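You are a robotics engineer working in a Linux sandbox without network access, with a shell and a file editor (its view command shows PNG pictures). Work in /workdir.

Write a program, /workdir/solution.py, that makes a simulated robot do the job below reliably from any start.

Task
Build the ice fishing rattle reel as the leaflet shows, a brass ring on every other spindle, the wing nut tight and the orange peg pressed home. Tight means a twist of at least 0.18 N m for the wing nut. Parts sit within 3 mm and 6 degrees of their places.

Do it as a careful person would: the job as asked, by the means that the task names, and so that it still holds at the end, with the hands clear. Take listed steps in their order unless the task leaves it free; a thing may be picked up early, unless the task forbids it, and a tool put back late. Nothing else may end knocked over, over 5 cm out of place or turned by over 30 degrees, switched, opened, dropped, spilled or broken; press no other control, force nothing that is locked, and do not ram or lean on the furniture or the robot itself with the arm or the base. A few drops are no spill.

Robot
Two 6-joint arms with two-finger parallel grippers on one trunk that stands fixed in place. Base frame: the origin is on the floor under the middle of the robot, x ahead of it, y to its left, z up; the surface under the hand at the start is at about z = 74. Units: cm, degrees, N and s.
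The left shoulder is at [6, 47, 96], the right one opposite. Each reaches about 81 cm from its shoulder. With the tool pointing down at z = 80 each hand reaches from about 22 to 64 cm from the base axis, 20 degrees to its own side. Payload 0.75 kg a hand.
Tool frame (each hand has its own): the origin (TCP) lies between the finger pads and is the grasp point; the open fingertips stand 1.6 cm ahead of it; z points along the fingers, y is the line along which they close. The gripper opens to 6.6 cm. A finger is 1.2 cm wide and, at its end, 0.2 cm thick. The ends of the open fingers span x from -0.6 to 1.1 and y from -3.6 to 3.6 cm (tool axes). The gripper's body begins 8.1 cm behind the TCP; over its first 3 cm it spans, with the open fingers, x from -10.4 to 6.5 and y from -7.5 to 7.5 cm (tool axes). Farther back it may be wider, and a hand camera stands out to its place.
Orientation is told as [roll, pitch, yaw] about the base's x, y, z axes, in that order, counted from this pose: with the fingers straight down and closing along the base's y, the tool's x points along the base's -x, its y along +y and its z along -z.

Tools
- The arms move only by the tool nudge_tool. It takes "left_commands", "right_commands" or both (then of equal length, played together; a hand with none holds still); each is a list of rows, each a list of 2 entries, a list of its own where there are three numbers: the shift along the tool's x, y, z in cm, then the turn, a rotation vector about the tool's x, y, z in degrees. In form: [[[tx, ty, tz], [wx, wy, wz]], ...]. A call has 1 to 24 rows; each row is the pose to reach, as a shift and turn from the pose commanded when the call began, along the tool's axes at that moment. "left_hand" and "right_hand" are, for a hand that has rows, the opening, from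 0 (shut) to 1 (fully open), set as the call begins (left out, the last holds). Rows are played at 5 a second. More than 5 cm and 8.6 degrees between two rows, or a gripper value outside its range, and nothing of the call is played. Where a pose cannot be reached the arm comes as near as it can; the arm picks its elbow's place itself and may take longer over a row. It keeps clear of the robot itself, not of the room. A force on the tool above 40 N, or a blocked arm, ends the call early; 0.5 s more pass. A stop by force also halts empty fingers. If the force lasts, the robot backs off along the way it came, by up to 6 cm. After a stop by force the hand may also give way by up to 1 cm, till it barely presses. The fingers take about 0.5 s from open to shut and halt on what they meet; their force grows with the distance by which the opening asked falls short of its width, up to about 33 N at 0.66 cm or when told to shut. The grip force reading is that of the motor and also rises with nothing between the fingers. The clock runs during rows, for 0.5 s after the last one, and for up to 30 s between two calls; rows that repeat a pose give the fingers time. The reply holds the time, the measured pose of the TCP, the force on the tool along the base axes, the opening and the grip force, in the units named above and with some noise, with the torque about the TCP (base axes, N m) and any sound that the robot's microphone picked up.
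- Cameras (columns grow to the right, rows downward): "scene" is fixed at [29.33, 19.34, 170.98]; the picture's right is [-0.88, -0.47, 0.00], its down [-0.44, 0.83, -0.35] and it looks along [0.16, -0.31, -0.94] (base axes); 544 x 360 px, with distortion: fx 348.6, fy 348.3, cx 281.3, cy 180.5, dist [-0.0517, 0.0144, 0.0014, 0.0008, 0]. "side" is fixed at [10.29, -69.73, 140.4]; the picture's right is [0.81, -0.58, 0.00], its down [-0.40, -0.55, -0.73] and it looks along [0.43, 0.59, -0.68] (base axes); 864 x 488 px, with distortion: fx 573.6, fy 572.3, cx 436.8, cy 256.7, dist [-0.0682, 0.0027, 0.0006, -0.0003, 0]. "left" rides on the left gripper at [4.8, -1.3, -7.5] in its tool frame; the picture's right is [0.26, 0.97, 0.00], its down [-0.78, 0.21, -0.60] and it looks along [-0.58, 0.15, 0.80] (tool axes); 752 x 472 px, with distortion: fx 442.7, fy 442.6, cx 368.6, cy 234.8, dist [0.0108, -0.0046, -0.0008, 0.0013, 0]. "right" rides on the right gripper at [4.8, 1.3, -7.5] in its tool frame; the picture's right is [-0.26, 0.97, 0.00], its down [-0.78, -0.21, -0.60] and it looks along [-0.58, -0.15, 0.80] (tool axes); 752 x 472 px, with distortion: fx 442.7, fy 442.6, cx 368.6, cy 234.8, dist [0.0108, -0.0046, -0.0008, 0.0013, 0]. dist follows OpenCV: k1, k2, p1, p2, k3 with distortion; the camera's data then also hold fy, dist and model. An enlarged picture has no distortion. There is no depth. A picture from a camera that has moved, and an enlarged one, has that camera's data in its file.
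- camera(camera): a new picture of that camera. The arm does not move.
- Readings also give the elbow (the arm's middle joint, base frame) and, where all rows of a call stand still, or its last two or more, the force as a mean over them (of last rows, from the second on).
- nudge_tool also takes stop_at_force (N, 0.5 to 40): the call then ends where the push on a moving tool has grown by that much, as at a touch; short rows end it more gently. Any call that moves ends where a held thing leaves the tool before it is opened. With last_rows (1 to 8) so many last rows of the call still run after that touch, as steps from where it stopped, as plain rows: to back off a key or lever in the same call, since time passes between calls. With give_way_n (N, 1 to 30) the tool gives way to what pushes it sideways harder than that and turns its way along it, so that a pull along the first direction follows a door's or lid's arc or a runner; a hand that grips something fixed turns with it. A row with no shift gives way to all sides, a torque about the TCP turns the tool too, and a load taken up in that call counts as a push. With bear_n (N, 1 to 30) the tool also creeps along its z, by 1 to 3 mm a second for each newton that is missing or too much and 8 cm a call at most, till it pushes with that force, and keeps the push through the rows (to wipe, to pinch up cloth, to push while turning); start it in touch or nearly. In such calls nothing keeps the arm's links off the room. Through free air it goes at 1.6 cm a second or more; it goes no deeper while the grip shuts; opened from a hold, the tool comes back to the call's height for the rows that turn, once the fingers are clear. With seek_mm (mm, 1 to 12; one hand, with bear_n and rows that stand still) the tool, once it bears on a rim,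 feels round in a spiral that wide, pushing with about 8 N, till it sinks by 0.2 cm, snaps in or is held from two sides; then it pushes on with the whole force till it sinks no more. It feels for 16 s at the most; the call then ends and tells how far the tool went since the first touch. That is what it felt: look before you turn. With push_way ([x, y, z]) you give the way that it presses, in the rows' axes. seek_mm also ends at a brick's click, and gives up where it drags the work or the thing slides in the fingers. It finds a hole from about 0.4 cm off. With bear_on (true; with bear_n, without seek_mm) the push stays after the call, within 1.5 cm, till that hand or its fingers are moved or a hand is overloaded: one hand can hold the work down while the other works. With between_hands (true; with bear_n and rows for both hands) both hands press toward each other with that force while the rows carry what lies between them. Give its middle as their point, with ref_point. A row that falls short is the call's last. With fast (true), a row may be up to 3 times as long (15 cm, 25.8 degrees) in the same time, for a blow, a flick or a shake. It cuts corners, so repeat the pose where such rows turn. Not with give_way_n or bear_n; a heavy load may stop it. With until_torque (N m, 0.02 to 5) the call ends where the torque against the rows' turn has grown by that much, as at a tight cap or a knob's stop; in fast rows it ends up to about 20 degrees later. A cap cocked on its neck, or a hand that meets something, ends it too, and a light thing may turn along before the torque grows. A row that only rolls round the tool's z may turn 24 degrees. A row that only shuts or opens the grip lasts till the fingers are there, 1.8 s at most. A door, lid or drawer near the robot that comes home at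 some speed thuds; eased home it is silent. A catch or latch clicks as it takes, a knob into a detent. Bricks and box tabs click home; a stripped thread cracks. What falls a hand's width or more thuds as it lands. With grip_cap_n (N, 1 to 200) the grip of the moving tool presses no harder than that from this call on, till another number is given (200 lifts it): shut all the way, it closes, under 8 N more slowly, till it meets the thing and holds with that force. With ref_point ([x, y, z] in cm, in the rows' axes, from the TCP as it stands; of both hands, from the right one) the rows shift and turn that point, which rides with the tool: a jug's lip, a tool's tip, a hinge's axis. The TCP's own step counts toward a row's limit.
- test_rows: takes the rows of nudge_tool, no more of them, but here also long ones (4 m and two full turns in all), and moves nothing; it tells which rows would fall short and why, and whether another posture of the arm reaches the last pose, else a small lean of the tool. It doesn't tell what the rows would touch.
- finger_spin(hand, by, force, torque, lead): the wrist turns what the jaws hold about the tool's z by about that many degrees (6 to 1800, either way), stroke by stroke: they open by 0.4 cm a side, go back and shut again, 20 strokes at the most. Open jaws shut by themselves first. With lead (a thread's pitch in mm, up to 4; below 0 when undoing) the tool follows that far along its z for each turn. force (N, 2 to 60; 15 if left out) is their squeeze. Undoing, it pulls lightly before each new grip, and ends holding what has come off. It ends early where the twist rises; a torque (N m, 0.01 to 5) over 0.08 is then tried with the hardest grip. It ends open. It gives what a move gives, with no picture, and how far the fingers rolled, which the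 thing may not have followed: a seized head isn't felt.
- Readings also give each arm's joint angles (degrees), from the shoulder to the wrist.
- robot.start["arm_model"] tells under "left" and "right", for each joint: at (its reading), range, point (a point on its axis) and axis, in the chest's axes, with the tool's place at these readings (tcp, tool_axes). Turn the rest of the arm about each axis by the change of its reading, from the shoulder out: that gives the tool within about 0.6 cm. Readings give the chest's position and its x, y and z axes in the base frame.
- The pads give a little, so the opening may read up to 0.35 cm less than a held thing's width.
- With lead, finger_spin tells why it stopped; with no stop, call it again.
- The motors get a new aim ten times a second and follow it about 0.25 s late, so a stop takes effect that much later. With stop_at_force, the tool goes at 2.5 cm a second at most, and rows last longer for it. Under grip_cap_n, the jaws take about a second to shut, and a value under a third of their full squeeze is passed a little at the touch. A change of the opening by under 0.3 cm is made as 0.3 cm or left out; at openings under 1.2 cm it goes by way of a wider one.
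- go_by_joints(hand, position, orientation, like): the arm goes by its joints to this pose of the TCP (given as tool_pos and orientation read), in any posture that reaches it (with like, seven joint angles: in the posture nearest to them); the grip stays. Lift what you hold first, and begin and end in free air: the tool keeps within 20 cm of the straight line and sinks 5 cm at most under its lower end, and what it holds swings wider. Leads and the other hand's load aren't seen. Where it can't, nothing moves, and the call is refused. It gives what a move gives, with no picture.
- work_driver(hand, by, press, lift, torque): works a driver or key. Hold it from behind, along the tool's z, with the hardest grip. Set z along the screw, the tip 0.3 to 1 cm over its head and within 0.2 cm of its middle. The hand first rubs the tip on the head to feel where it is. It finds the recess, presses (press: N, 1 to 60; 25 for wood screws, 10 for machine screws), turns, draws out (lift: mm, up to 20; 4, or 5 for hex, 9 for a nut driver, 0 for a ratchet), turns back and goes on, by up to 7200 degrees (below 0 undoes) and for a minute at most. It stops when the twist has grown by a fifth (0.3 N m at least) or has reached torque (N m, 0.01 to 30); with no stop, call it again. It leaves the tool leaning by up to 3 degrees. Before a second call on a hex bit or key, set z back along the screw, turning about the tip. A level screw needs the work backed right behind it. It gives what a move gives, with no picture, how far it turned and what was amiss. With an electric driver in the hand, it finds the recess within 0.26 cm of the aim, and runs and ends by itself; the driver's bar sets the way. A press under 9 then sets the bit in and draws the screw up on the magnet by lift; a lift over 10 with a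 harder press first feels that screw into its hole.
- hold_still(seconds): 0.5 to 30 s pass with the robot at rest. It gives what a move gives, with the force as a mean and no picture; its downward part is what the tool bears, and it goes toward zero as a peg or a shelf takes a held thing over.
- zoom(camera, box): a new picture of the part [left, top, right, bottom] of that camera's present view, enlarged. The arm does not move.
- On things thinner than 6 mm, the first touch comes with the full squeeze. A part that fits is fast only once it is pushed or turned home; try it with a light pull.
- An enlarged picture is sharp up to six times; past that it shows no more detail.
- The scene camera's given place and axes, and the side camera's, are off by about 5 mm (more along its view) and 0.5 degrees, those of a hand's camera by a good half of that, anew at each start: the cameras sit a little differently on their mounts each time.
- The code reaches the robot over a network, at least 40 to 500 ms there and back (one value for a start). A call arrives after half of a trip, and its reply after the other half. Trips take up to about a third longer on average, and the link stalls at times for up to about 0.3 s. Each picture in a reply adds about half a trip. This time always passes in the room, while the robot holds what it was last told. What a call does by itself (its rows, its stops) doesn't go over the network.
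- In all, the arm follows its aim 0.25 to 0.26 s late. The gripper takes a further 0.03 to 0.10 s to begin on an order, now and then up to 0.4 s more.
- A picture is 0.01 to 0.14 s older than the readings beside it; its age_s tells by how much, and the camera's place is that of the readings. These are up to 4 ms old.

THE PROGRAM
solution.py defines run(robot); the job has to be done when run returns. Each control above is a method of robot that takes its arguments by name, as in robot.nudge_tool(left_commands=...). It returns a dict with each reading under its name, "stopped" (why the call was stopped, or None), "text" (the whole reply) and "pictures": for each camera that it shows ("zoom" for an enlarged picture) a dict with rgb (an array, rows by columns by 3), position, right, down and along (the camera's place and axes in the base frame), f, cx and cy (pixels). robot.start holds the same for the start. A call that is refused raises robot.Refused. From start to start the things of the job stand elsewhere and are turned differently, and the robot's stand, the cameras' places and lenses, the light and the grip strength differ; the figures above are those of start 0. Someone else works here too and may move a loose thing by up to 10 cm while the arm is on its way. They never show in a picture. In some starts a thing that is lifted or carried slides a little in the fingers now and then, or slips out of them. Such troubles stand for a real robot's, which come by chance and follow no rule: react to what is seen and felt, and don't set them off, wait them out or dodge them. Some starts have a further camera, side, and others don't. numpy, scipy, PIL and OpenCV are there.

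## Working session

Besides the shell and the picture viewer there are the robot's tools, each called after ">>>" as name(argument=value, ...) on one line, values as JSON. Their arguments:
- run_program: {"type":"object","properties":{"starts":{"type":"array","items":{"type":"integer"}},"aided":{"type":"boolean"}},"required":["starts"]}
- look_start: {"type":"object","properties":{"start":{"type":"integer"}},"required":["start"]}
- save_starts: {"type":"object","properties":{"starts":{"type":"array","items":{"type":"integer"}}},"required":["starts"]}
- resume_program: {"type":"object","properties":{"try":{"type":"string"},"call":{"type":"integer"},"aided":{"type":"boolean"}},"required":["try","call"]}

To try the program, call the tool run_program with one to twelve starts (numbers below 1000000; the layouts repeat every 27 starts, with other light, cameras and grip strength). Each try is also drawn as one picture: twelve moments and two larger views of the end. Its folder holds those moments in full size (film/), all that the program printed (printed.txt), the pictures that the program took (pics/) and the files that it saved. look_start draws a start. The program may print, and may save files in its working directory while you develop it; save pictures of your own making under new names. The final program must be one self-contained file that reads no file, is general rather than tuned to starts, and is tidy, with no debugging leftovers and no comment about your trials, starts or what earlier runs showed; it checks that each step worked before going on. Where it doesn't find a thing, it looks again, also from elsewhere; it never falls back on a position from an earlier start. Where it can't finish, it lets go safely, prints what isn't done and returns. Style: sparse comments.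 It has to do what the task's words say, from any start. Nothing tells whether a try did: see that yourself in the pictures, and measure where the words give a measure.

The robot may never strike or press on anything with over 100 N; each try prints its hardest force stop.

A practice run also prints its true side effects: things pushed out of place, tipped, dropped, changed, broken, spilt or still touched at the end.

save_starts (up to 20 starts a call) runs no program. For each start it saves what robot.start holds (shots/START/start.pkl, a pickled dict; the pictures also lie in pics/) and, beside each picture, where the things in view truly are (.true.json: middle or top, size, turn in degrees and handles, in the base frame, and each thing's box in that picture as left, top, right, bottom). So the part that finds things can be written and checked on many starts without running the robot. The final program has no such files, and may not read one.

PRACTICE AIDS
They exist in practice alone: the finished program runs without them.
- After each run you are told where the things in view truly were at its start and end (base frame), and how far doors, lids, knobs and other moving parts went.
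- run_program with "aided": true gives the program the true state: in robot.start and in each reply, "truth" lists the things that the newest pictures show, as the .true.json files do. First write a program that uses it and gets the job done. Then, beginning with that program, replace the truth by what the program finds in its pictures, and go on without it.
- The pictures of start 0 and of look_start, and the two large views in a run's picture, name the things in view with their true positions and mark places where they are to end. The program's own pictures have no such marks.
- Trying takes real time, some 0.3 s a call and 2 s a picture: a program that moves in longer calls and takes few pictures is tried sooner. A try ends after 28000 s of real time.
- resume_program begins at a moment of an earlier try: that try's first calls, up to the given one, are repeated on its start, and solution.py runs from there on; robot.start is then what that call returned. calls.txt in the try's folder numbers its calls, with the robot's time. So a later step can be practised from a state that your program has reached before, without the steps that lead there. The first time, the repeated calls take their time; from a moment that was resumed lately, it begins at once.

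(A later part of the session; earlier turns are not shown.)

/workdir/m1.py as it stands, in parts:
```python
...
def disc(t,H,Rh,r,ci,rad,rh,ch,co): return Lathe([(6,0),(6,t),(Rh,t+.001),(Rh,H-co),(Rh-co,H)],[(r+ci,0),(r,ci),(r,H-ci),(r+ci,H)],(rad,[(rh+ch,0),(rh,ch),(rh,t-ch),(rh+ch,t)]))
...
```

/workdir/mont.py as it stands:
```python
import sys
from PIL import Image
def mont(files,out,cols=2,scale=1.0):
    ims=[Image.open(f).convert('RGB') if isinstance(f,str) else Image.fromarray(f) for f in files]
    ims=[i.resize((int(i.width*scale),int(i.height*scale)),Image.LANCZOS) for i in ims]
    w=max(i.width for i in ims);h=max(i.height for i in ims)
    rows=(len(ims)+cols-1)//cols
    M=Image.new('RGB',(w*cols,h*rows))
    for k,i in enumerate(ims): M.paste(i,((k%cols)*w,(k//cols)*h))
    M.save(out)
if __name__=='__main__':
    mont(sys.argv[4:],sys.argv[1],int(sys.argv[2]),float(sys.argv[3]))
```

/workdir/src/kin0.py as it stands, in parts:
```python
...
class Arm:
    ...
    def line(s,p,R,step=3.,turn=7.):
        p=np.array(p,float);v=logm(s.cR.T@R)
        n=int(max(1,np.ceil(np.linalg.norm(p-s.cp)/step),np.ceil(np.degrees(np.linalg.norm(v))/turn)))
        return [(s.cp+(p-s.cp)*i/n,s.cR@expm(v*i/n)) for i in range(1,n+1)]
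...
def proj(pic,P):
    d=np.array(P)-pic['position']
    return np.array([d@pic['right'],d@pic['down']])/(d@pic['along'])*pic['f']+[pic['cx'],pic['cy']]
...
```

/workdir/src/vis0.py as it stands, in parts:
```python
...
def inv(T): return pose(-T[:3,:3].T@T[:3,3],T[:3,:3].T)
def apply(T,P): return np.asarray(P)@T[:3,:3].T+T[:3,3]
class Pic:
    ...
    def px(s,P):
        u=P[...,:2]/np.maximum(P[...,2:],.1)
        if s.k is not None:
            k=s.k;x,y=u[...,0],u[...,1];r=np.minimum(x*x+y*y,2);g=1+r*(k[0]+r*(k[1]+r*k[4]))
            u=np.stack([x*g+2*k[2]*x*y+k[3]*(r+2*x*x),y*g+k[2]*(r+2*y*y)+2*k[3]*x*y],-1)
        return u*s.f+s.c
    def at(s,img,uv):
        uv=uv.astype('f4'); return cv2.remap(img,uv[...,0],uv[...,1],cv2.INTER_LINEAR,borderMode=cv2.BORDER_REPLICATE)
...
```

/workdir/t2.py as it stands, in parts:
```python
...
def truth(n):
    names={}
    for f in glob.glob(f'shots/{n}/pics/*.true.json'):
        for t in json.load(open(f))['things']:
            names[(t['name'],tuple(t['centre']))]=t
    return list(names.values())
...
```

```bash
cd /workdir; cat > m4.py <<'E'
import sys,pickle,glob;sys.path.insert(0,'src')
import numpy as np
import matplotlib
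E
python3 m4.py 2>&1 | tail -1
cat > plot.py <<'E'
import numpy as np,cv2
def scatter(sets,xr=None,yr=None,title='',size=(440,330),lines=False):
    X=np.concatenate([s[0] for s in sets]);Y=np.concatenate([s[1] for s in sets])
    xr=xr or (X.min(),X.max());yr=yr or (Y.min(),Y.max());W,H=size
    im=np.full((H,W,3),255,'u1');f=lambda x,y:(int(35+(x-xr[0])/(xr[1]-xr[0]+1e-9)*(W-45)),int(H-20-(y-yr[0])/(yr[1]-yr[0]+1e-9)*(H-40)))
    for t in np.linspace(0,1,5):
        x=xr[0]+t*(xr[1]-xr[0]);y=yr[0]+t*(yr[1]-yr[0])
        cv2.line(im,f(x,yr[0]),f(x,yr[1]),(220,220,220));cv2.line(im,f(xr[0],y),f(xr[1],y),(220,220,220))
        cv2.putText(im,'%.2g'%x,(f(x,0)[0]-12,H-5),0,.38,(0,0,0));cv2.putText(im,'%.2g'%y,(0,f(0,y)[1]+4),0,.38,(0,0,0))
    for (x,y),c in zip(sets,[(200,0,0),(0,130,0),(0,0,220),(200,120,0),(150,0,150),(0,150,150)]):
        P=[f(a,b) for a,b in zip(x,y)]
        for p in P: cv2.circle(im,p,2,c,-1)
        if lines: cv2.polylines(im,[np.array(P)],False,c)
    cv2.putText(im,title,(40,13),0,.5,(0,0,0));return im
E
cat > m4.py <<'E'
import pickle,numpy as np
from plot import scatter
from mont import mont
L=[l for l in pickle.load(open('runs/008_start0/log.pkl','rb')) if 'goal' in l][29:]
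ims=[]
for j in range(6):
    x=np.degrees([l['last'][j]-l['q0'][j] for l in L]);y=np.degrees([l['qe'][j]-l['q0'][j] for l in L])
    m=np.median(x-y);ims.append(scatter([(x-m,y)],(-2,2),(-1,1),f'joint {j} moved vs command-start, bias {m:.2f}'))
mont(ims,'v/a.png',3)
E
python3 m4.py
```

```text
ModuleNotFoundError: No module named 'matplotlib'
```

View /workdir/v/a.png

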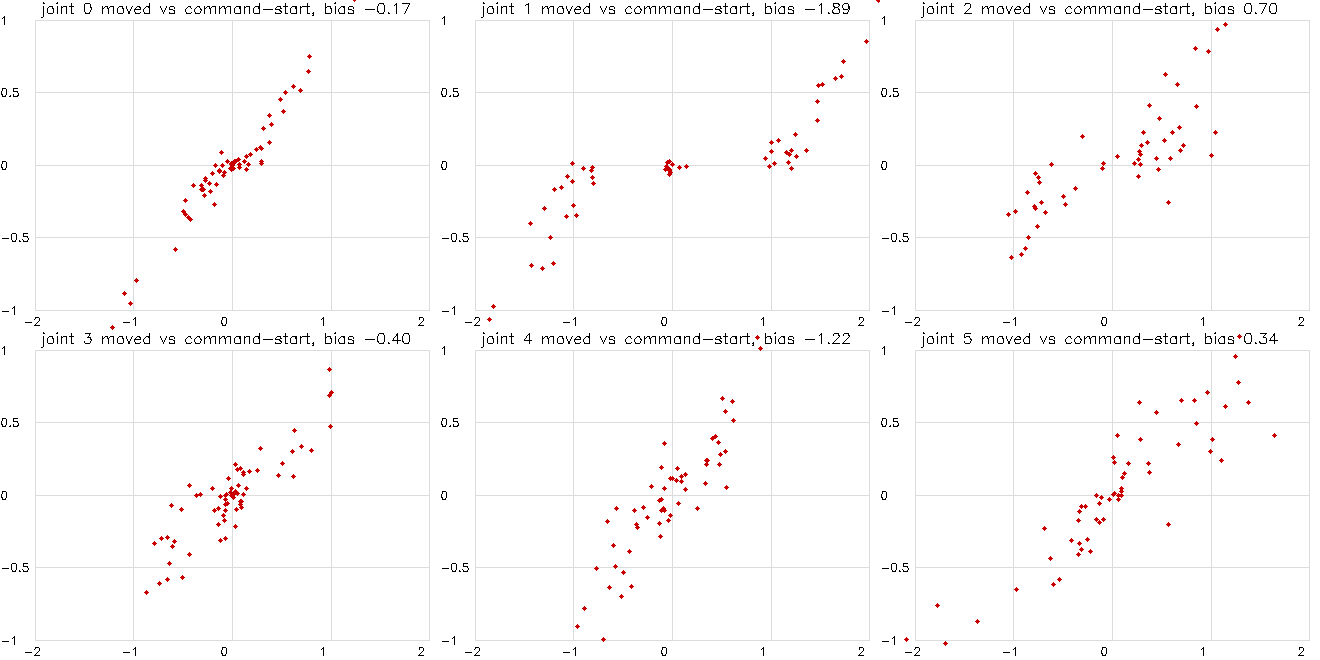

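```bash
cd /workdir
cat > exp.py <<'E'
def run(robot):
    import os
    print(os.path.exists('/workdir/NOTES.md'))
    for h,s in(('left',1),('right',-1)):
        robot.go_by_joints(hand=h,position=[27,56*s,102],orientation=[0,0,20*s])
    C=robot.start['pictures']['scene'];H,W=C['rgb'].shape[:2]
    g=np.array([[x,y,74.5] for x in np.arange(18,75,2.) for y in np.arange(-44,53,2.)])
    uv=np.array([proj(C,p) for p in g]);uv=uv[(uv>0).all(1)&(uv<[W,H]).all(1)]
    z=min(6,8.5*np.linalg.norm(C['position']-[45,0,74])/C['f']);w,h=W/z,H/z
    lo,hi=uv.min(0),uv.max(0);out=[]
    for v in np.linspace(lo[1],hi[1]-h,int(np.ceil((hi[1]-lo[1])/h*1.03))):
        row=uv[(uv[:,1]>=v)&(uv[:,1]<=v+h),0];a,b=row.min(),row.max()
        for u in np.linspace(a,b-w,int(np.ceil((b-a)/w*1.03))):
            u=np.clip(u,0,W-w);v=np.clip(v,0,H-h)
            out.append(robot.zoom(camera='scene',box=[int(u),int(v),int(u+w),int(v+h)])['pictures']['zoom'])
    out.append(robot.camera(camera='scene')['pictures']['scene'])
    pickle.dump(out,open('survey.pkl','wb'))
E
cat src/kin0.py exp.py > solution.py
```

```text
(no output)
```

>>> run_program(starts=[27,28,29,30,31,32,33,34,35,36,37,38])

```text
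start 27: the program ran to its end; ended at 6 s after 7 calls; force stops 0; side effects: none; picture: runs/009_start27/film.png
truly, at the start (base frame, cm): reel arm middle [47.4, -9.6, 80.5], turned -82.0 degrees; nylon spacer middle [42.9, 7.4, 74.6], turned 10.0 degrees; reel disc middle [46.1, 21.3, 75.2], turned -91.0 degrees; reel disc middle [61.9, 16.7, 75.2], turned 3.0 degrees; hub sleeve middle [33.1, 9.2, 75.6], turned -179.0 degrees; cage spindle middle [55.8, -26.4, 78.5], turned -95.0 degrees; cage spindle middle [60.2, -26.8, 78.5], turned -95.0 degrees; cage spindle middle [55.4, -30.4, 78.5], turned -95.0 degrees; cage spindle middle [59.8, -30.8, 78.5], turned -95.0 degrees; cage spindle middle [55.1, -34.4, 78.5], turned -95.0 degrees; cage spindle middle [59.5, -34.8, 78.5], turned -95.0 degrees; rattle ring middle [59.5, -18.3, 74.6], turned 106.0 degrees; rattle ring middle [65.8, -13.3, 74.6], turned -169.0 degrees; rattle ring middle [64.9, -23.7, 74.6], turned 8.0 degrees; drag washer middle [36.2, -14.8, 76.2], turned -91.0 degrees; steel collar middle [36.2, -19.3, 76.2], turned -91.0 degrees
truly, at the end (base frame, cm): reel arm middle [47.4, -9.6, 80.5], turned -82.0 degrees; nylon spacer middle [42.9, 7.4, 74.6], turned 10.0 degrees; reel disc middle [46.1, 21.3, 75.2], turned -91.0 degrees; reel disc middle [61.9, 16.7, 75.2], turned 3.0 degrees; hub sleeve middle [33.1, 9.2, 75.6], turned -179.0 degrees; cage spindle middle [55.8, -26.4, 78.5], turned -95.0 degrees; cage spindle middle [60.2, -26.8, 78.5], turned -95.0 degrees; cage spindle middle [55.4, -30.4, 78.5], turned -95.0 degrees; cage spindle middle [59.8, -30.8, 78.5], turned -95.0 degrees; cage spindle middle [55.1, -34.4, 78.5], turned -95.0 degrees; cage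 spindle middle [59.5, -34.8, 78.5], turned -95.0 degrees; rattle ring middle [59.5, -18.3, 74.6], turned 106.0 degrees; rattle ring middle [65.8, -13.3, 74.6], turned -169.0 degrees; rattle ring middle [64.9, -23.7, 74.6], turned 8.0 degrees; drag washer middle [36.2, -14.8, 76.2], turned -91.0 degrees; steel collar middle [36.2, -19.3, 76.2], turned -91.0 degrees
True

start 28: the program ran to its end; ended at 9 s after 9 calls; force stops 0; side effects: none; picture: runs/009_start28/film.png
truly, at the start (base frame, cm): reel arm middle [37.4, 7.7, 80.5], turned -89.0 degrees; nylon spacer middle [51.0, 4.9, 74.6], turned -113.0 degrees; reel disc middle [31.4, 37.6, 75.2], turned -91.0 degrees; reel disc middle [58.1, 31.9, 75.2], turned -109.0 degrees; hub sleeve middle [25.1, 25.3, 75.6], turned -19.0 degrees; cage spindle middle [33.7, -10.5, 78.5], turned -83.0 degrees; cage spindle middle [38.1, -10.0, 78.5], turned -83.0 degrees; cage spindle middle [34.2, -14.5, 78.5], turned -83.0 degrees; cage spindle middle [38.6, -13.9, 78.5], turned -83.0 degrees; cage spindle middle [34.7, -18.5, 78.5], turned -83.0 degrees; cage spindle middle [39.1, -17.9, 78.5], turned -83.0 degrees; rattle ring middle [50.8, -31.6, 74.6], turned -158.0 degrees; rattle ring middle [24.4, 13.5, 74.6], turned -116.0 degrees; rattle ring middle [54.8, -4.5, 74.6], turned 34.0 degrees; drag washer middle [26.3, -10.7, 76.2], turned -91.0 degrees; steel collar middle [26.3, -15.2, 76.2], turned -91.0 degrees
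truly, at the end (base frame, cm): reel arm middle [37.4, 7.7, 80.5], turned -89.0 degrees; nylon spacer middle [51.0, 4.9, 74.6], turned -113.0 degrees; reel disc middle [31.4, 37.6, 75.2], turned -91.0 degrees; reel disc middle [58.1, 31.9, 75.2], turned -109.0 degrees; hub sleeve middle [25.1, 25.3, 75.6], turned -19.0 degrees; cage spindle middle [33.7, -10.5, 78.5], turned -83.0 degrees; cage spindle middle [38.1, -10.0, 78.5], turned -83.0 degrees; cage spindle middle [34.2, -14.5, 78.5], turned -83.0 degrees; cage spindle middle [38.6, -13.9, 78.5], turned -83.0 degrees; cage spindle middle [34.7, -18.5, 78.5], turned -83.0 degrees; cage spindle middle [39.1, -17.9, 78.5], turned -83.0 degrees; rattle ring middle [50.8, -31.6, 74.6], turned -158.0 degrees; rattle ring middle [24.4, 13.5, 74.6], turned -116.0 degrees; rattle ring middle [54.8, -4.5, 74.6], turned 34.0 degrees; drag washer middle [26.3, -10.7, 76.2], turned -91.0 degrees; steel collar middle [26.3, -15.2, 76.2], turned -91.0 degrees
True

start 29: the program ran to its end; ended at 5 s after 9 calls; force stops 0; side effects: none; picture: runs/009_start29/film.png
truly, at the start (base frame, cm): reel arm middle [51.6, 0.0, 80.5], turned 133.0 degrees; nylon spacer middle [27.4, -4.0, 74.6], turned 52.0 degrees; reel disc middle [38.5, 28.0, 75.2], turned -166.0 degrees; reel disc middle [58.1, 23.8, 75.2], turned 53.0 degrees; hub sleeve middle [26.2, 5.7, 75.6], turned -154.0 degrees; cage spindle middle [45.5, -21.8, 78.5], turned -77.0 degrees; cage spindle middle [49.7, -20.8, 78.5], turned -77.0 degrees; cage spindle middle [46.4, -25.7, 78.5], turned -77.0 degrees; cage spindle middle [50.7, -24.7, 78.5], turned -77.0 degrees; cage spindle middle [47.3, -29.6, 78.5], turned -77.0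 degrees; cage spindle middle [51.6, -28.6, 78.5], turned -77.0 degrees; rattle ring middle [26.5, -21.9, 74.6], turned -177.0 degrees; rattle ring middle [63.9, -15.3, 74.6], turned 134.0 degrees; rattle ring middle [32.6, 2.8, 74.6], turned 68.0 degrees; drag washer middle [35.0, -19.7, 76.2], turned -83.0 degrees; steel collar middle [35.6, -24.2, 76.2], turned -83.0 degrees
truly, at the end (base frame, cm): reel arm middle [51.6, 0.0, 80.5], turned 133.0 degrees; nylon spacer middle [27.4, -4.0, 74.6], turned 52.0 degrees; reel disc middle [38.5, 28.0, 75.2], turned -166.0 degrees; reel disc middle [58.1, 23.8, 75.2], turned 53.0 degrees; hub sleeve middle [26.2, 5.7, 75.6], turned -154.0 degrees; cage spindle middle [45.5, -21.8, 78.5], turned -77.0 degrees; cage spindle middle [49.7, -20.8, 78.5], turned -77.0 degrees; cage spindle middle [46.4, -25.7, 78.5], turned -77.0 degrees; cage spindle middle [50.7, -24.7, 78.5], turned -77.0 degrees; cage spindle middle [47.3, -29.6, 78.5], turned -77.0 degrees; cage spindle middle [51.6, -28.6, 78.5], turned -77.0 degrees; rattle ring middle [26.5, -21.9, 74.6], turned -177.0 degrees; rattle ring middle [63.9, -15.3, 74.6], turned 134.0 degrees; rattle ring middle [32.6, 2.8, 74.6], turned 68.0 degrees; drag washer middle [35.0, -19.7, 76.2], turned -83.0 degrees; steel collar middle [35.6, -24.2, 76.2], turned -83.0 degrees
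True

start 30: the program ran to its end; ended at 7 s after 7 calls; force stops 0; side effects: none; picture: runs/009_start30/film.png
truly, at the start (base frame, cm): reel arm middle [34.4, 7.4, 80.5], turned -88.0 degrees; nylon spacer middle [55.2, 4.8, 74.6], turned -142.0 degrees; reel disc middle [27.7, 38.8, 75.2], turned 9.0 degrees; reel disc middle [47.7, 36.6, 75.2], turned -122.0 degrees; hub sleeve middle [25.6, 26.4, 75.6], turned 149.0 degrees; cage spindle middle [48.2, -9.4, 78.5], turned -97.0 degrees; cage spindle middle [52.6, -9.9, 78.5], turned -97.0 degrees; cage spindle middle [47.7, -13.4, 78.5], turned -97.0 degrees; cage spindle middle [52.1, -13.9, 78.5], turned -97.0 degrees; cage spindle middle [47.3, -17.4, 78.5], turned -97.0 degrees; cage spindle middle [51.7, -17.9, 78.5], turned -97.0 degrees; rattle ring middle [41.1, -9.2, 74.6], turned -51.0 degrees; rattle ring middle [31.7, -34.2, 74.6], turned 173.0 degrees; rattle ring middle [46.0, 9.4, 74.6], turned -170.0 degrees; drag washer middle [25.9, -12.8, 76.2], turned -100.0 degrees; steel collar middle [25.1, -17.3, 76.2], turned -100.0 degrees
truly, at the end (base frame, cm): reel arm middle [34.4, 7.4, 80.5], turned -88.0 degrees; nylon spacer middle [55.2, 4.8, 74.6], turned -142.0 degrees; reel disc middle [27.7, 38.8, 75.2], turned 9.0 degrees; reel disc middle [47.7, 36.6, 75.2], turned -122.0 degrees; hub sleeve middle [25.6, 26.4, 75.6], turned 149.0 degrees; cage spindle middle [48.2, -9.4, 78.5], turned -97.0 degrees; cage spindle middle [52.6, -9.9, 78.5], turned -97.0 degrees; cage spindle middle [47.7, -13.4, 78.5], turned -97.0 degrees; cage spindle middle [52.1, -13.9, 78.5], turned -97.0 degrees; cage spindle middle [47.3, -17.4, 78.5], turned -97.0 degrees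; cage spindle middle [51.7, -17.9, 78.5], turned -97.0 degrees; rattle ring middle [41.1, -9.2, 74.6], turned -51.0 degrees; rattle ring middle [31.7, -34.2, 74.6], turned 173.0 degrees; rattle ring middle [46.0, 9.4, 74.6], turned -170.0 degrees; drag washer middle [25.9, -12.8, 76.2], turned -100.0 degrees; steel collar middle [25.1, -17.3, 76.2], turned -100.0 degrees
True

start 31: the program ran to its end; ended at 9 s after 9 calls; force stops 0; side effects: none; picture: runs/009_start31/film.png
truly, at the start (base frame, cm): reel arm middle [53.5, 14.4, 80.5], turned -123.0 degrees; nylon spacer middle [28.4, 12.2, 74.6], turned 10.0 degrees; reel disc middle [38.7, 37.8, 75.2], turned -109.0 degrees; reel disc middle [54.6, 38.6, 75.2], turned -173.0 degrees; hub sleeve middle [39.5, 17.6, 75.6], turned 170.0 degrees; cage spindle middle [50.7, -7.6, 78.5], turned -90.0 degrees; cage spindle middle [55.1, -7.7, 78.5], turned -90.0 degrees; cage spindle middle [50.6, -11.6, 78.5], turned -90.0 degrees; cage spindle middle [55.0, -11.7, 78.5], turned -90.0 degrees; cage spindle middle [50.6, -15.6, 78.5], turned -90.0 degrees; cage spindle middle [55.0, -15.7, 78.5], turned -90.0 degrees; rattle ring middle [31.9, 3.0, 74.6], turned -41.0 degrees; rattle ring middle [37.5, 1.0, 74.6], turned -112.0 degrees; rattle ring middle [37.9, -11.0, 74.6], turned 40.0 degrees; drag washer middle [29.7, -5.0, 76.2], turned -109.0 degrees; steel collar middle [28.3, -9.2, 76.2], turned -109.0 degrees
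truly, at the end (base frame, cm): reel arm middle [53.5, 14.4, 80.5], turned -123.0 degrees; nylon spacer middle [28.4, 12.2, 74.6], turned 10.0 degrees; reel disc middle [38.7, 37.8, 75.2], turned -109.0 degrees; reel disc middle [54.6, 38.6, 75.2], turned -173.0 degrees; hub sleeve middle [39.5, 17.6, 75.6], turned 170.0 degrees; cage spindle middle [50.7, -7.6, 78.5], turned -90.0 degrees; cage spindle middle [55.1, -7.7, 78.5], turned -90.0 degrees; cage spindle middle [50.6, -11.6, 78.5], turned -90.0 degrees; cage spindle middle [55.0, -11.7, 78.5], turned -90.0 degrees; cage spindle middle [50.6, -15.6, 78.5], turned -90.0 degrees; cage spindle middle [55.0, -15.7, 78.5], turned -90.0 degrees; rattle ring middle [31.9, 3.0, 74.6], turned -41.0 degrees; rattle ring middle [37.5, 1.0, 74.6], turned -112.0 degrees; rattle ring middle [37.9, -11.0, 74.6], turned 40.0 degrees; drag washer middle [29.7, -5.0, 76.2], turned -109.0 degrees; steel collar middle [28.3, -9.2, 76.2], turned -109.0 degrees
True

start 32: the program ran to its end; ended at 8 s after 9 calls; force stops 0; side effects: none; picture: runs/009_start32/film.png
truly, at the start (base frame, cm): reel arm middle [49.7, 9.8, 80.5], turned -43.0 degrees; nylon spacer middle [36.7, 35.1, 74.6], turned 117.0 degrees; reel disc middle [49.0, 32.4, 75.2], turned 88.0 degrees; reel disc middle [63.0, 38.0, 75.2], turned -2.0 degrees; hub sleeve middle [65.8, 23.2, 75.6], turned -168.0 degrees; cage spindle middle [56.2, -8.8, 78.5], turned -99.0 degrees; cage spindle middle [60.5, -9.5, 78.5], turned -99.0 degrees; cage spindle middle [55.5, -12.8, 78.5], turned -99.0 degrees; cage spindle middle [59.9, -13.5, 78.5], turned -99.0 degrees; cage spindle middle [54.9, -16.7, 78.5], turned -99.0 degrees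; cage spindle middle [59.2, -17.4, 78.5], turned -99.0 degrees; rattle ring middle [66.9, -15.4, 74.6], turned -94.0 degrees; rattle ring middle [30.7, -4.8, 74.6], turned 166.0 degrees; rattle ring middle [47.1, -7.9, 74.6], turned 6.0 degrees; drag washer middle [39.0, -9.0, 76.2], turned -102.0 degrees; steel collar middle [38.1, -13.4, 76.2], turned -102.0 degrees
truly, at the end (base frame, cm): reel arm middle [49.7, 9.8, 80.5], turned -43.0 degrees; nylon spacer middle [36.7, 35.1, 74.6], turned 117.0 degrees; reel disc middle [49.0, 32.4, 75.2], turned 88.0 degrees; reel disc middle [63.0, 38.0, 75.2], turned -2.0 degrees; hub sleeve middle [65.8, 23.2, 75.6], turned -168.0 degrees; cage spindle middle [56.2, -8.8, 78.5], turned -99.0 degrees; cage spindle middle [60.5, -9.5, 78.5], turned -99.0 degrees; cage spindle middle [55.5, -12.8, 78.5], turned -99.0 degrees; cage spindle middle [59.9, -13.5, 78.5], turned -99.0 degrees; cage spindle middle [54.9, -16.7, 78.5], turned -99.0 degrees; cage spindle middle [59.2, -17.4, 78.5], turned -99.0 degrees; rattle ring middle [66.9, -15.4, 74.6], turned -94.0 degrees; rattle ring middle [30.7, -4.8, 74.6], turned 166.0 degrees; rattle ring middle [47.1, -7.9, 74.6], turned 6.0 degrees; drag washer middle [39.0, -9.0, 76.2], turned -102.0 degrees; steel collar middle [38.1, -13.4, 76.2], turned -102.0 degrees
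True

start 33: the program ran to its end; ended at 7 s after 7 calls; force stops 0; side effects: none; picture: runs/009_start33/film.png
truly, at the start (base frame, cm): reel arm middle [36.6, 3.5, 80.5], turned -94.0 degrees; nylon spacer middle [49.2, 1.9, 74.6], turned -76.0 degrees; reel disc middle [31.2, 26.0, 75.2], turned -142.0 degrees; reel disc middle [48.1, 23.6, 75.2], turned 92.0 degrees; hub sleeve middle [24.9, 3.6, 75.6], turned -100.0 degrees; cage spindle middle [37.4, -19.8, 78.5], turned -114.0 degrees; cage spindle middle [41.5, -21.6, 78.5], turned -114.0 degrees; cage spindle middle [35.8, -23.4, 78.5], turned -114.0 degrees; cage spindle middle [39.8, -25.2, 78.5], turned -114.0 degrees; cage spindle middle [34.2, -27.1, 78.5], turned -114.0 degrees; cage spindle middle [38.2, -28.9, 78.5], turned -114.0 degrees; rattle ring middle [51.6, 11.0, 74.6], turned -90.0 degrees; rattle ring middle [51.0, -4.2, 74.6], turned 2.0 degrees; rattle ring middle [52.7, -22.1, 74.6], turned 128.0 degrees; drag washer middle [22.9, -14.4, 76.2], turned -65.0 degrees; steel collar middle [24.8, -18.5, 76.2], turned -65.0 degrees
truly, at the end (base frame, cm): reel arm middle [36.6, 3.5, 80.5], turned -94.0 degrees; nylon spacer middle [49.2, 1.9, 74.6], turned -76.0 degrees; reel disc middle [31.2, 26.0, 75.2], turned -142.0 degrees; reel disc middle [48.1, 23.6, 75.2], turned 92.0 degrees; hub sleeve middle [24.9, 3.6, 75.6], turned -100.0 degrees; cage spindle middle [37.4, -19.8, 78.5], turned -114.0 degrees; cage spindle middle [41.5, -21.6, 78.5], turned -114.0 degrees; cage spindle middle [35.8, -23.4, 78.5], turned -114.0 degrees; cage spindle middle [39.8, -25.2, 78.5], turned -114.0 degrees; cage spindle middle [34.2, -27.1, 78.5], turned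 -114.0 degrees; cage spindle middle [38.2, -28.9, 78.5], turned -114.0 degrees; rattle ring middle [51.6, 11.0, 74.6], turned -90.0 degrees; rattle ring middle [51.0, -4.2, 74.6], turned 2.0 degrees; rattle ring middle [52.7, -22.1, 74.6], turned 128.0 degrees; drag washer middle [22.9, -14.4, 76.2], turned -65.0 degrees; steel collar middle [24.8, -18.5, 76.2], turned -65.0 degrees
True

start 34: the program ran to its end; ended at 5 s after 7 calls; force stops 0; side effects: none; picture: runs/009_start34/film.png
truly, at the start (base frame, cm): reel arm middle [47.4, 13.6, 80.5], turned -65.0 degrees; nylon spacer middle [22.5, 9.4, 74.6], turned -77.0 degrees; reel disc middle [27.8, 33.8, 75.2], turned 14.0 degrees; reel disc middle [48.2, 42.6, 75.2], turned -10.0 degrees; hub sleeve middle [32.7, -7.3, 75.6], turned 103.0 degrees; cage spindle middle [36.2, -14.6, 78.5], turned -89.0 degrees; cage spindle middle [40.6, -14.5, 78.5], turned -89.0 degrees; cage spindle middle [36.3, -18.6, 78.5], turned -89.0 degrees; cage spindle middle [40.7, -18.5, 78.5], turned -89.0 degrees; cage spindle middle [36.3, -22.6, 78.5], turned -89.0 degrees; cage spindle middle [40.7, -22.5, 78.5], turned -89.0 degrees; rattle ring middle [25.2, 19.4, 74.6], turned -157.0 degrees; rattle ring middle [47.1, -11.3, 74.6], turned 27.0 degrees; rattle ring middle [28.3, -1.6, 74.6], turned 72.0 degrees; drag washer middle [25.8, -8.7, 76.2], turned -89.0 degrees; steel collar middle [25.8, -13.2, 76.2], turned -89.0 degrees
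truly, at the end (base frame, cm): reel arm middle [47.4, 13.6, 80.5], turned -65.0 degrees; nylon spacer middle [22.5, 9.4, 74.6], turned -77.0 degrees; reel disc middle [27.8, 33.8, 75.2], turned 14.0 degrees; reel disc middle [48.2, 42.6, 75.2], turned -10.0 degrees; hub sleeve middle [32.7, -7.3, 75.6], turned 103.0 degrees; cage spindle middle [36.2, -14.6, 78.5], turned -89.0 degrees; cage spindle middle [40.6, -14.5, 78.5], turned -89.0 degrees; cage spindle middle [36.3, -18.6, 78.5], turned -89.0 degrees; cage spindle middle [40.7, -18.5, 78.5], turned -89.0 degrees; cage spindle middle [36.3, -22.6, 78.5], turned -89.0 degrees; cage spindle middle [40.7, -22.5, 78.5], turned -89.0 degrees; rattle ring middle [25.2, 19.4, 74.6], turned -157.0 degrees; rattle ring middle [47.1, -11.3, 74.6], turned 27.0 degrees; rattle ring middle [28.3, -1.6, 74.6], turned 72.0 degrees; drag washer middle [25.8, -8.7, 76.2], turned -89.0 degrees; steel collar middle [25.8, -13.2, 76.2], turned -89.0 degrees
True

start 35: the program ran to its end; ended at 9 s after 9 calls; force stops 0; side effects: none; picture: runs/009_start35/film.png
truly, at the start (base frame, cm): reel arm middle [40.2, 5.5, 80.5], turned -90.0 degrees; nylon spacer middle [26.8, 12.4, 74.6], turned -106.0 degrees; reel disc middle [35.9, 27.8, 75.2], turned -69.0 degrees; reel disc middle [53.5, 19.4, 75.2], turned 88.0 degrees; hub sleeve middle [26.0, -3.9, 75.6], turned 133.0 degrees; cage spindle middle [49.8, -19.3, 78.5], turned -104.0 degrees; cage spindle middle [54.1, -20.4, 78.5], turned -104.0 degrees; cage spindle middle [48.8, -23.2, 78.5], turned -104.0 degrees; cage spindle middle [53.1, -24.3, 78.5], turned -104.0 degrees; cage spindle middle [47.8, -27.1, 78.5], turned -104.0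 degrees; cage spindle middle [52.1, -28.2, 78.5], turned -104.0 degrees; rattle ring middle [41.3, -31.9, 74.6], turned -149.0 degrees; rattle ring middle [59.0, -4.9, 74.6], turned 168.0 degrees; rattle ring middle [36.1, -33.7, 74.6], turned 115.0 degrees; drag washer middle [30.4, -10.0, 76.2], turned -94.0 degrees; steel collar middle [30.1, -14.5, 76.2], turned -94.0 degrees
truly, at the end (base frame, cm): reel arm middle [40.2, 5.5, 80.5], turned -90.0 degrees; nylon spacer middle [26.8, 12.4, 74.6], turned -106.0 degrees; reel disc middle [35.9, 27.8, 75.2], turned -69.0 degrees; reel disc middle [53.5, 19.4, 75.2], turned 88.0 degrees; hub sleeve middle [26.0, -3.9, 75.6], turned 133.0 degrees; cage spindle middle [49.8, -19.3, 78.5], turned -104.0 degrees; cage spindle middle [54.1, -20.4, 78.5], turned -104.0 degrees; cage spindle middle [48.8, -23.2, 78.5], turned -104.0 degrees; cage spindle middle [53.1, -24.3, 78.5], turned -104.0 degrees; cage spindle middle [47.8, -27.1, 78.5], turned -104.0 degrees; cage spindle middle [52.1, -28.2, 78.5], turned -104.0 degrees; rattle ring middle [41.3, -31.9, 74.6], turned -149.0 degrees; rattle ring middle [59.0, -4.9, 74.6], turned 168.0 degrees; rattle ring middle [36.1, -33.7, 74.6], turned 115.0 degrees; drag washer middle [30.4, -10.0, 76.2], turned -94.0 degrees; steel collar middle [30.1, -14.5, 76.2], turned -94.0 degrees
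True

start 36: the program ran to its end; ended at 8 s after 7 calls; force stops 0; side effects: none; picture: runs/009_start36/film.png
truly, at the start (base frame, cm): reel arm middle [50.9, 9.7, 80.5], turned -71.0 degrees; nylon spacer middle [27.6, 10.4, 74.6], turned 12.0 degrees; reel disc middle [30.2, 35.3, 75.2], turned -93.0 degrees; reel disc middle [60.6, 42.7, 75.2], turned 26.0 degrees; hub sleeve middle [49.4, 25.5, 75.6], turned 1.0 degrees; cage spindle middle [50.6, -9.6, 78.5], turned -80.0 degrees; cage spindle middle [55.0, -8.9, 78.5], turned -80.0 degrees; cage spindle middle [51.3, -13.6, 78.5], turned -80.0 degrees; cage spindle middle [55.6, -12.8, 78.5], turned -80.0 degrees; cage spindle middle [52.0, -17.5, 78.5], turned -80.0 degrees; cage spindle middle [56.3, -16.8, 78.5], turned -80.0 degrees; rattle ring middle [30.9, 1.5, 74.6], turned 127.0 degrees; rattle ring middle [66.4, -24.9, 74.6], turned -17.0 degrees; rattle ring middle [43.0, -32.9, 74.6], turned 136.0 degrees; drag washer middle [32.3, -12.5, 76.2], turned -89.0 degrees; steel collar middle [32.3, -17.0, 76.2], turned -89.0 degrees
truly, at the end (base frame, cm): reel arm middle [50.9, 9.7, 80.5], turned -71.0 degrees; nylon spacer middle [27.6, 10.4, 74.6], turned 12.0 degrees; reel disc middle [30.2, 35.3, 75.2], turned -93.0 degrees; reel disc middle [60.6, 42.7, 75.2], turned 26.0 degrees; hub sleeve middle [49.4, 25.5, 75.6], turned 1.0 degrees; cage spindle middle [50.6, -9.6, 78.5], turned -80.0 degrees; cage spindle middle [55.0, -8.9, 78.5], turned -80.0 degrees; cage spindle middle [51.3, -13.6, 78.5], turned -80.0 degrees; cage spindle middle [55.6, -12.8, 78.5], turned -80.0 degrees; cage spindle middle [52.0, -17.5, 78.5], turned -80.0 degrees; cage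 spindle middle [56.3, -16.8, 78.5], turned -80.0 degrees; rattle ring middle [30.9, 1.5, 74.6], turned 127.0 degrees; rattle ring middle [66.4, -24.9, 74.6], turned -17.0 degrees; rattle ring middle [43.0, -32.9, 74.6], turned 136.0 degrees; drag washer middle [32.3, -12.5, 76.2], turned -89.0 degrees; steel collar middle [32.3, -17.0, 76.2], turned -89.0 degrees
True

start 37: the program ran to its end; ended at 7 s after 9 calls; force stops 0; side effects: none; picture: runs/009_start37/film.png
truly, at the start (base frame, cm): reel arm middle [43.6, 17.0, 80.5], turned 107.0 degrees; nylon spacer middle [27.1, 14.8, 74.6], turned -21.0 degrees; reel disc middle [33.8, 40.4, 75.2], turned -97.0 degrees; reel disc middle [52.7, 45.1, 75.2], turned -162.0 degrees; hub sleeve middle [61.1, 21.7, 75.6], turned -115.0 degrees; cage spindle middle [50.3, -5.7, 78.5], turned -85.0 degrees; cage spindle middle [54.7, -5.3, 78.5], turned -85.0 degrees; cage spindle middle [50.6, -9.7, 78.5], turned -85.0 degrees; cage spindle middle [55.0, -9.3, 78.5], turned -85.0 degrees; cage spindle middle [50.9, -13.7, 78.5], turned -85.0 degrees; cage spindle middle [55.3, -13.3, 78.5], turned -85.0 degrees; rattle ring middle [22.6, -12.6, 74.6], turned -121.0 degrees; rattle ring middle [26.8, -24.7, 74.6], turned -53.0 degrees; rattle ring middle [55.3, 4.1, 74.6], turned 69.0 degrees; drag washer middle [37.0, -9.0, 76.2], turned -98.0 degrees; steel collar middle [36.4, -13.5, 76.2], turned -98.0 degrees
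truly, at the end (base frame, cm): reel arm middle [43.6, 17.0, 80.5], turned 107.0 degrees; nylon spacer middle [27.1, 14.8, 74.6], turned -21.0 degrees; reel disc middle [33.8, 40.4, 75.2], turned -97.0 degrees; reel disc middle [52.7, 45.1, 75.2], turned -162.0 degrees; hub sleeve middle [61.1, 21.7, 75.6], turned -115.0 degrees; cage spindle middle [50.3, -5.7, 78.5], turned -85.0 degrees; cage spindle middle [54.7, -5.3, 78.5], turned -85.0 degrees; cage spindle middle [50.6, -9.7, 78.5], turned -85.0 degrees; cage spindle middle [55.0, -9.3, 78.5], turned -85.0 degrees; cage spindle middle [50.9, -13.7, 78.5], turned -85.0 degrees; cage spindle middle [55.3, -13.3, 78.5], turned -85.0 degrees; rattle ring middle [22.6, -12.6, 74.6], turned -121.0 degrees; rattle ring middle [26.8, -24.7, 74.6], turned -53.0 degrees; rattle ring middle [55.3, 4.1, 74.6], turned 69.0 degrees; drag washer middle [37.0, -9.0, 76.2], turned -98.0 degrees; steel collar middle [36.4, -13.5, 76.2], turned -98.0 degrees
True

start 38: the program ran to its end; ended at 5 s after 9 calls; force stops 0; side effects: none; picture: runs/009_start38/film.png
truly, at the start (base frame, cm): reel arm middle [43.0, 24.1, 80.5], turned -90.0 degrees; nylon spacer middle [30.7, 15.2, 74.6], turned 79.0 degrees; reel disc middle [40.4, 55.7, 75.2], turned 3.0 degrees; reel disc middle [57.2, 28.9, 75.2], turned -175.0 degrees; hub sleeve middle [32.6, 28.5, 75.6], turned 65.0 degrees; cage spindle middle [52.5, 5.2, 78.5], turned -126.0 degrees; cage spindle middle [56.1, 2.6, 78.5], turned -126.0 degrees; cage spindle middle [50.1, 2.0, 78.5], turned -126.0 degrees; cage spindle middle [53.7, -0.6, 78.5], turned -126.0 degrees; cage spindle middle [47.8, -1.2, 78.5], turned -126.0 degrees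; cage spindle middle [51.3, -3.8, 78.5], turned -126.0 degrees; rattle ring middle [53.5, 14.9, 74.6], turned -39.0 degrees; rattle ring middle [37.6, -2.1, 74.6], turned -91.0 degrees; rattle ring middle [31.0, -14.9, 74.6], turned -50.0 degrees; drag washer middle [25.8, 6.3, 76.2], turned -74.0 degrees; steel collar middle [27.0, 2.0, 76.2], turned -74.0 degrees
truly, at the end (base frame, cm): reel arm middle [43.0, 24.1, 80.5], turned -90.0 degrees; nylon spacer middle [30.7, 15.2, 74.6], turned 79.0 degrees; reel disc middle [40.4, 55.7, 75.2], turned 3.0 degrees; reel disc middle [57.2, 28.9, 75.2], turned -175.0 degrees; hub sleeve middle [32.6, 28.5, 75.6], turned 65.0 degrees; cage spindle middle [52.5, 5.2, 78.5], turned -126.0 degrees; cage spindle middle [56.1, 2.6, 78.5], turned -126.0 degrees; cage spindle middle [50.1, 2.0, 78.5], turned -126.0 degrees; cage spindle middle [53.7, -0.6, 78.5], turned -126.0 degrees; cage spindle middle [47.8, -1.2, 78.5], turned -126.0 degrees; cage spindle middle [51.3, -3.8, 78.5], turned -126.0 degrees; rattle ring middle [53.5, 14.9, 74.6], turned -39.0 degrees; rattle ring middle [37.6, -2.1, 74.6], turned -91.0 degrees; rattle ring middle [31.0, -14.9, 74.6], turned -50.0 degrees; drag washer middle [25.8, 6.3, 76.2], turned -74.0 degrees; steel collar middle [27.0, 2.0, 76.2], turned -74.0 degrees
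True
```

```bash
cd /workdir; cat > s1.py <<'E'
import sys,pickle,glob;sys.path.insert(0,'src')
from vis0 import *
from mont import mont
xs,ys=np.meshgrid(np.arange(78,16,-.1),np.arange(58,-46,-.1),indexing='ij')
ims=[]
for n in range(27,39):
    ps=[Pic(d) for d in pickle.load(open(f'runs/009_start{n}/survey.pkl','rb'))]
    out=np.zeros(xs.shape+(3,),'u1')
    for p in ps[::-1]:
        uv=p.px(apply(inv(p.T),np.stack([xs,ys,xs*0+74.6],-1)));ok=(uv>0).all(-1)&(uv<[p.w-1,p.h-1]).all(-1)
        out[ok]=p.at(p.rgb,uv)[ok]
    ims.append(out)
print(ps[0].rgb.shape,ps[0].f)
mont([ims[i] for i in (1,4,5,8,9,11)],'v/a.png',2,.85)
E
python3 s1.py
```

```text
(358, 544, 3) [931.4 931.4]
```

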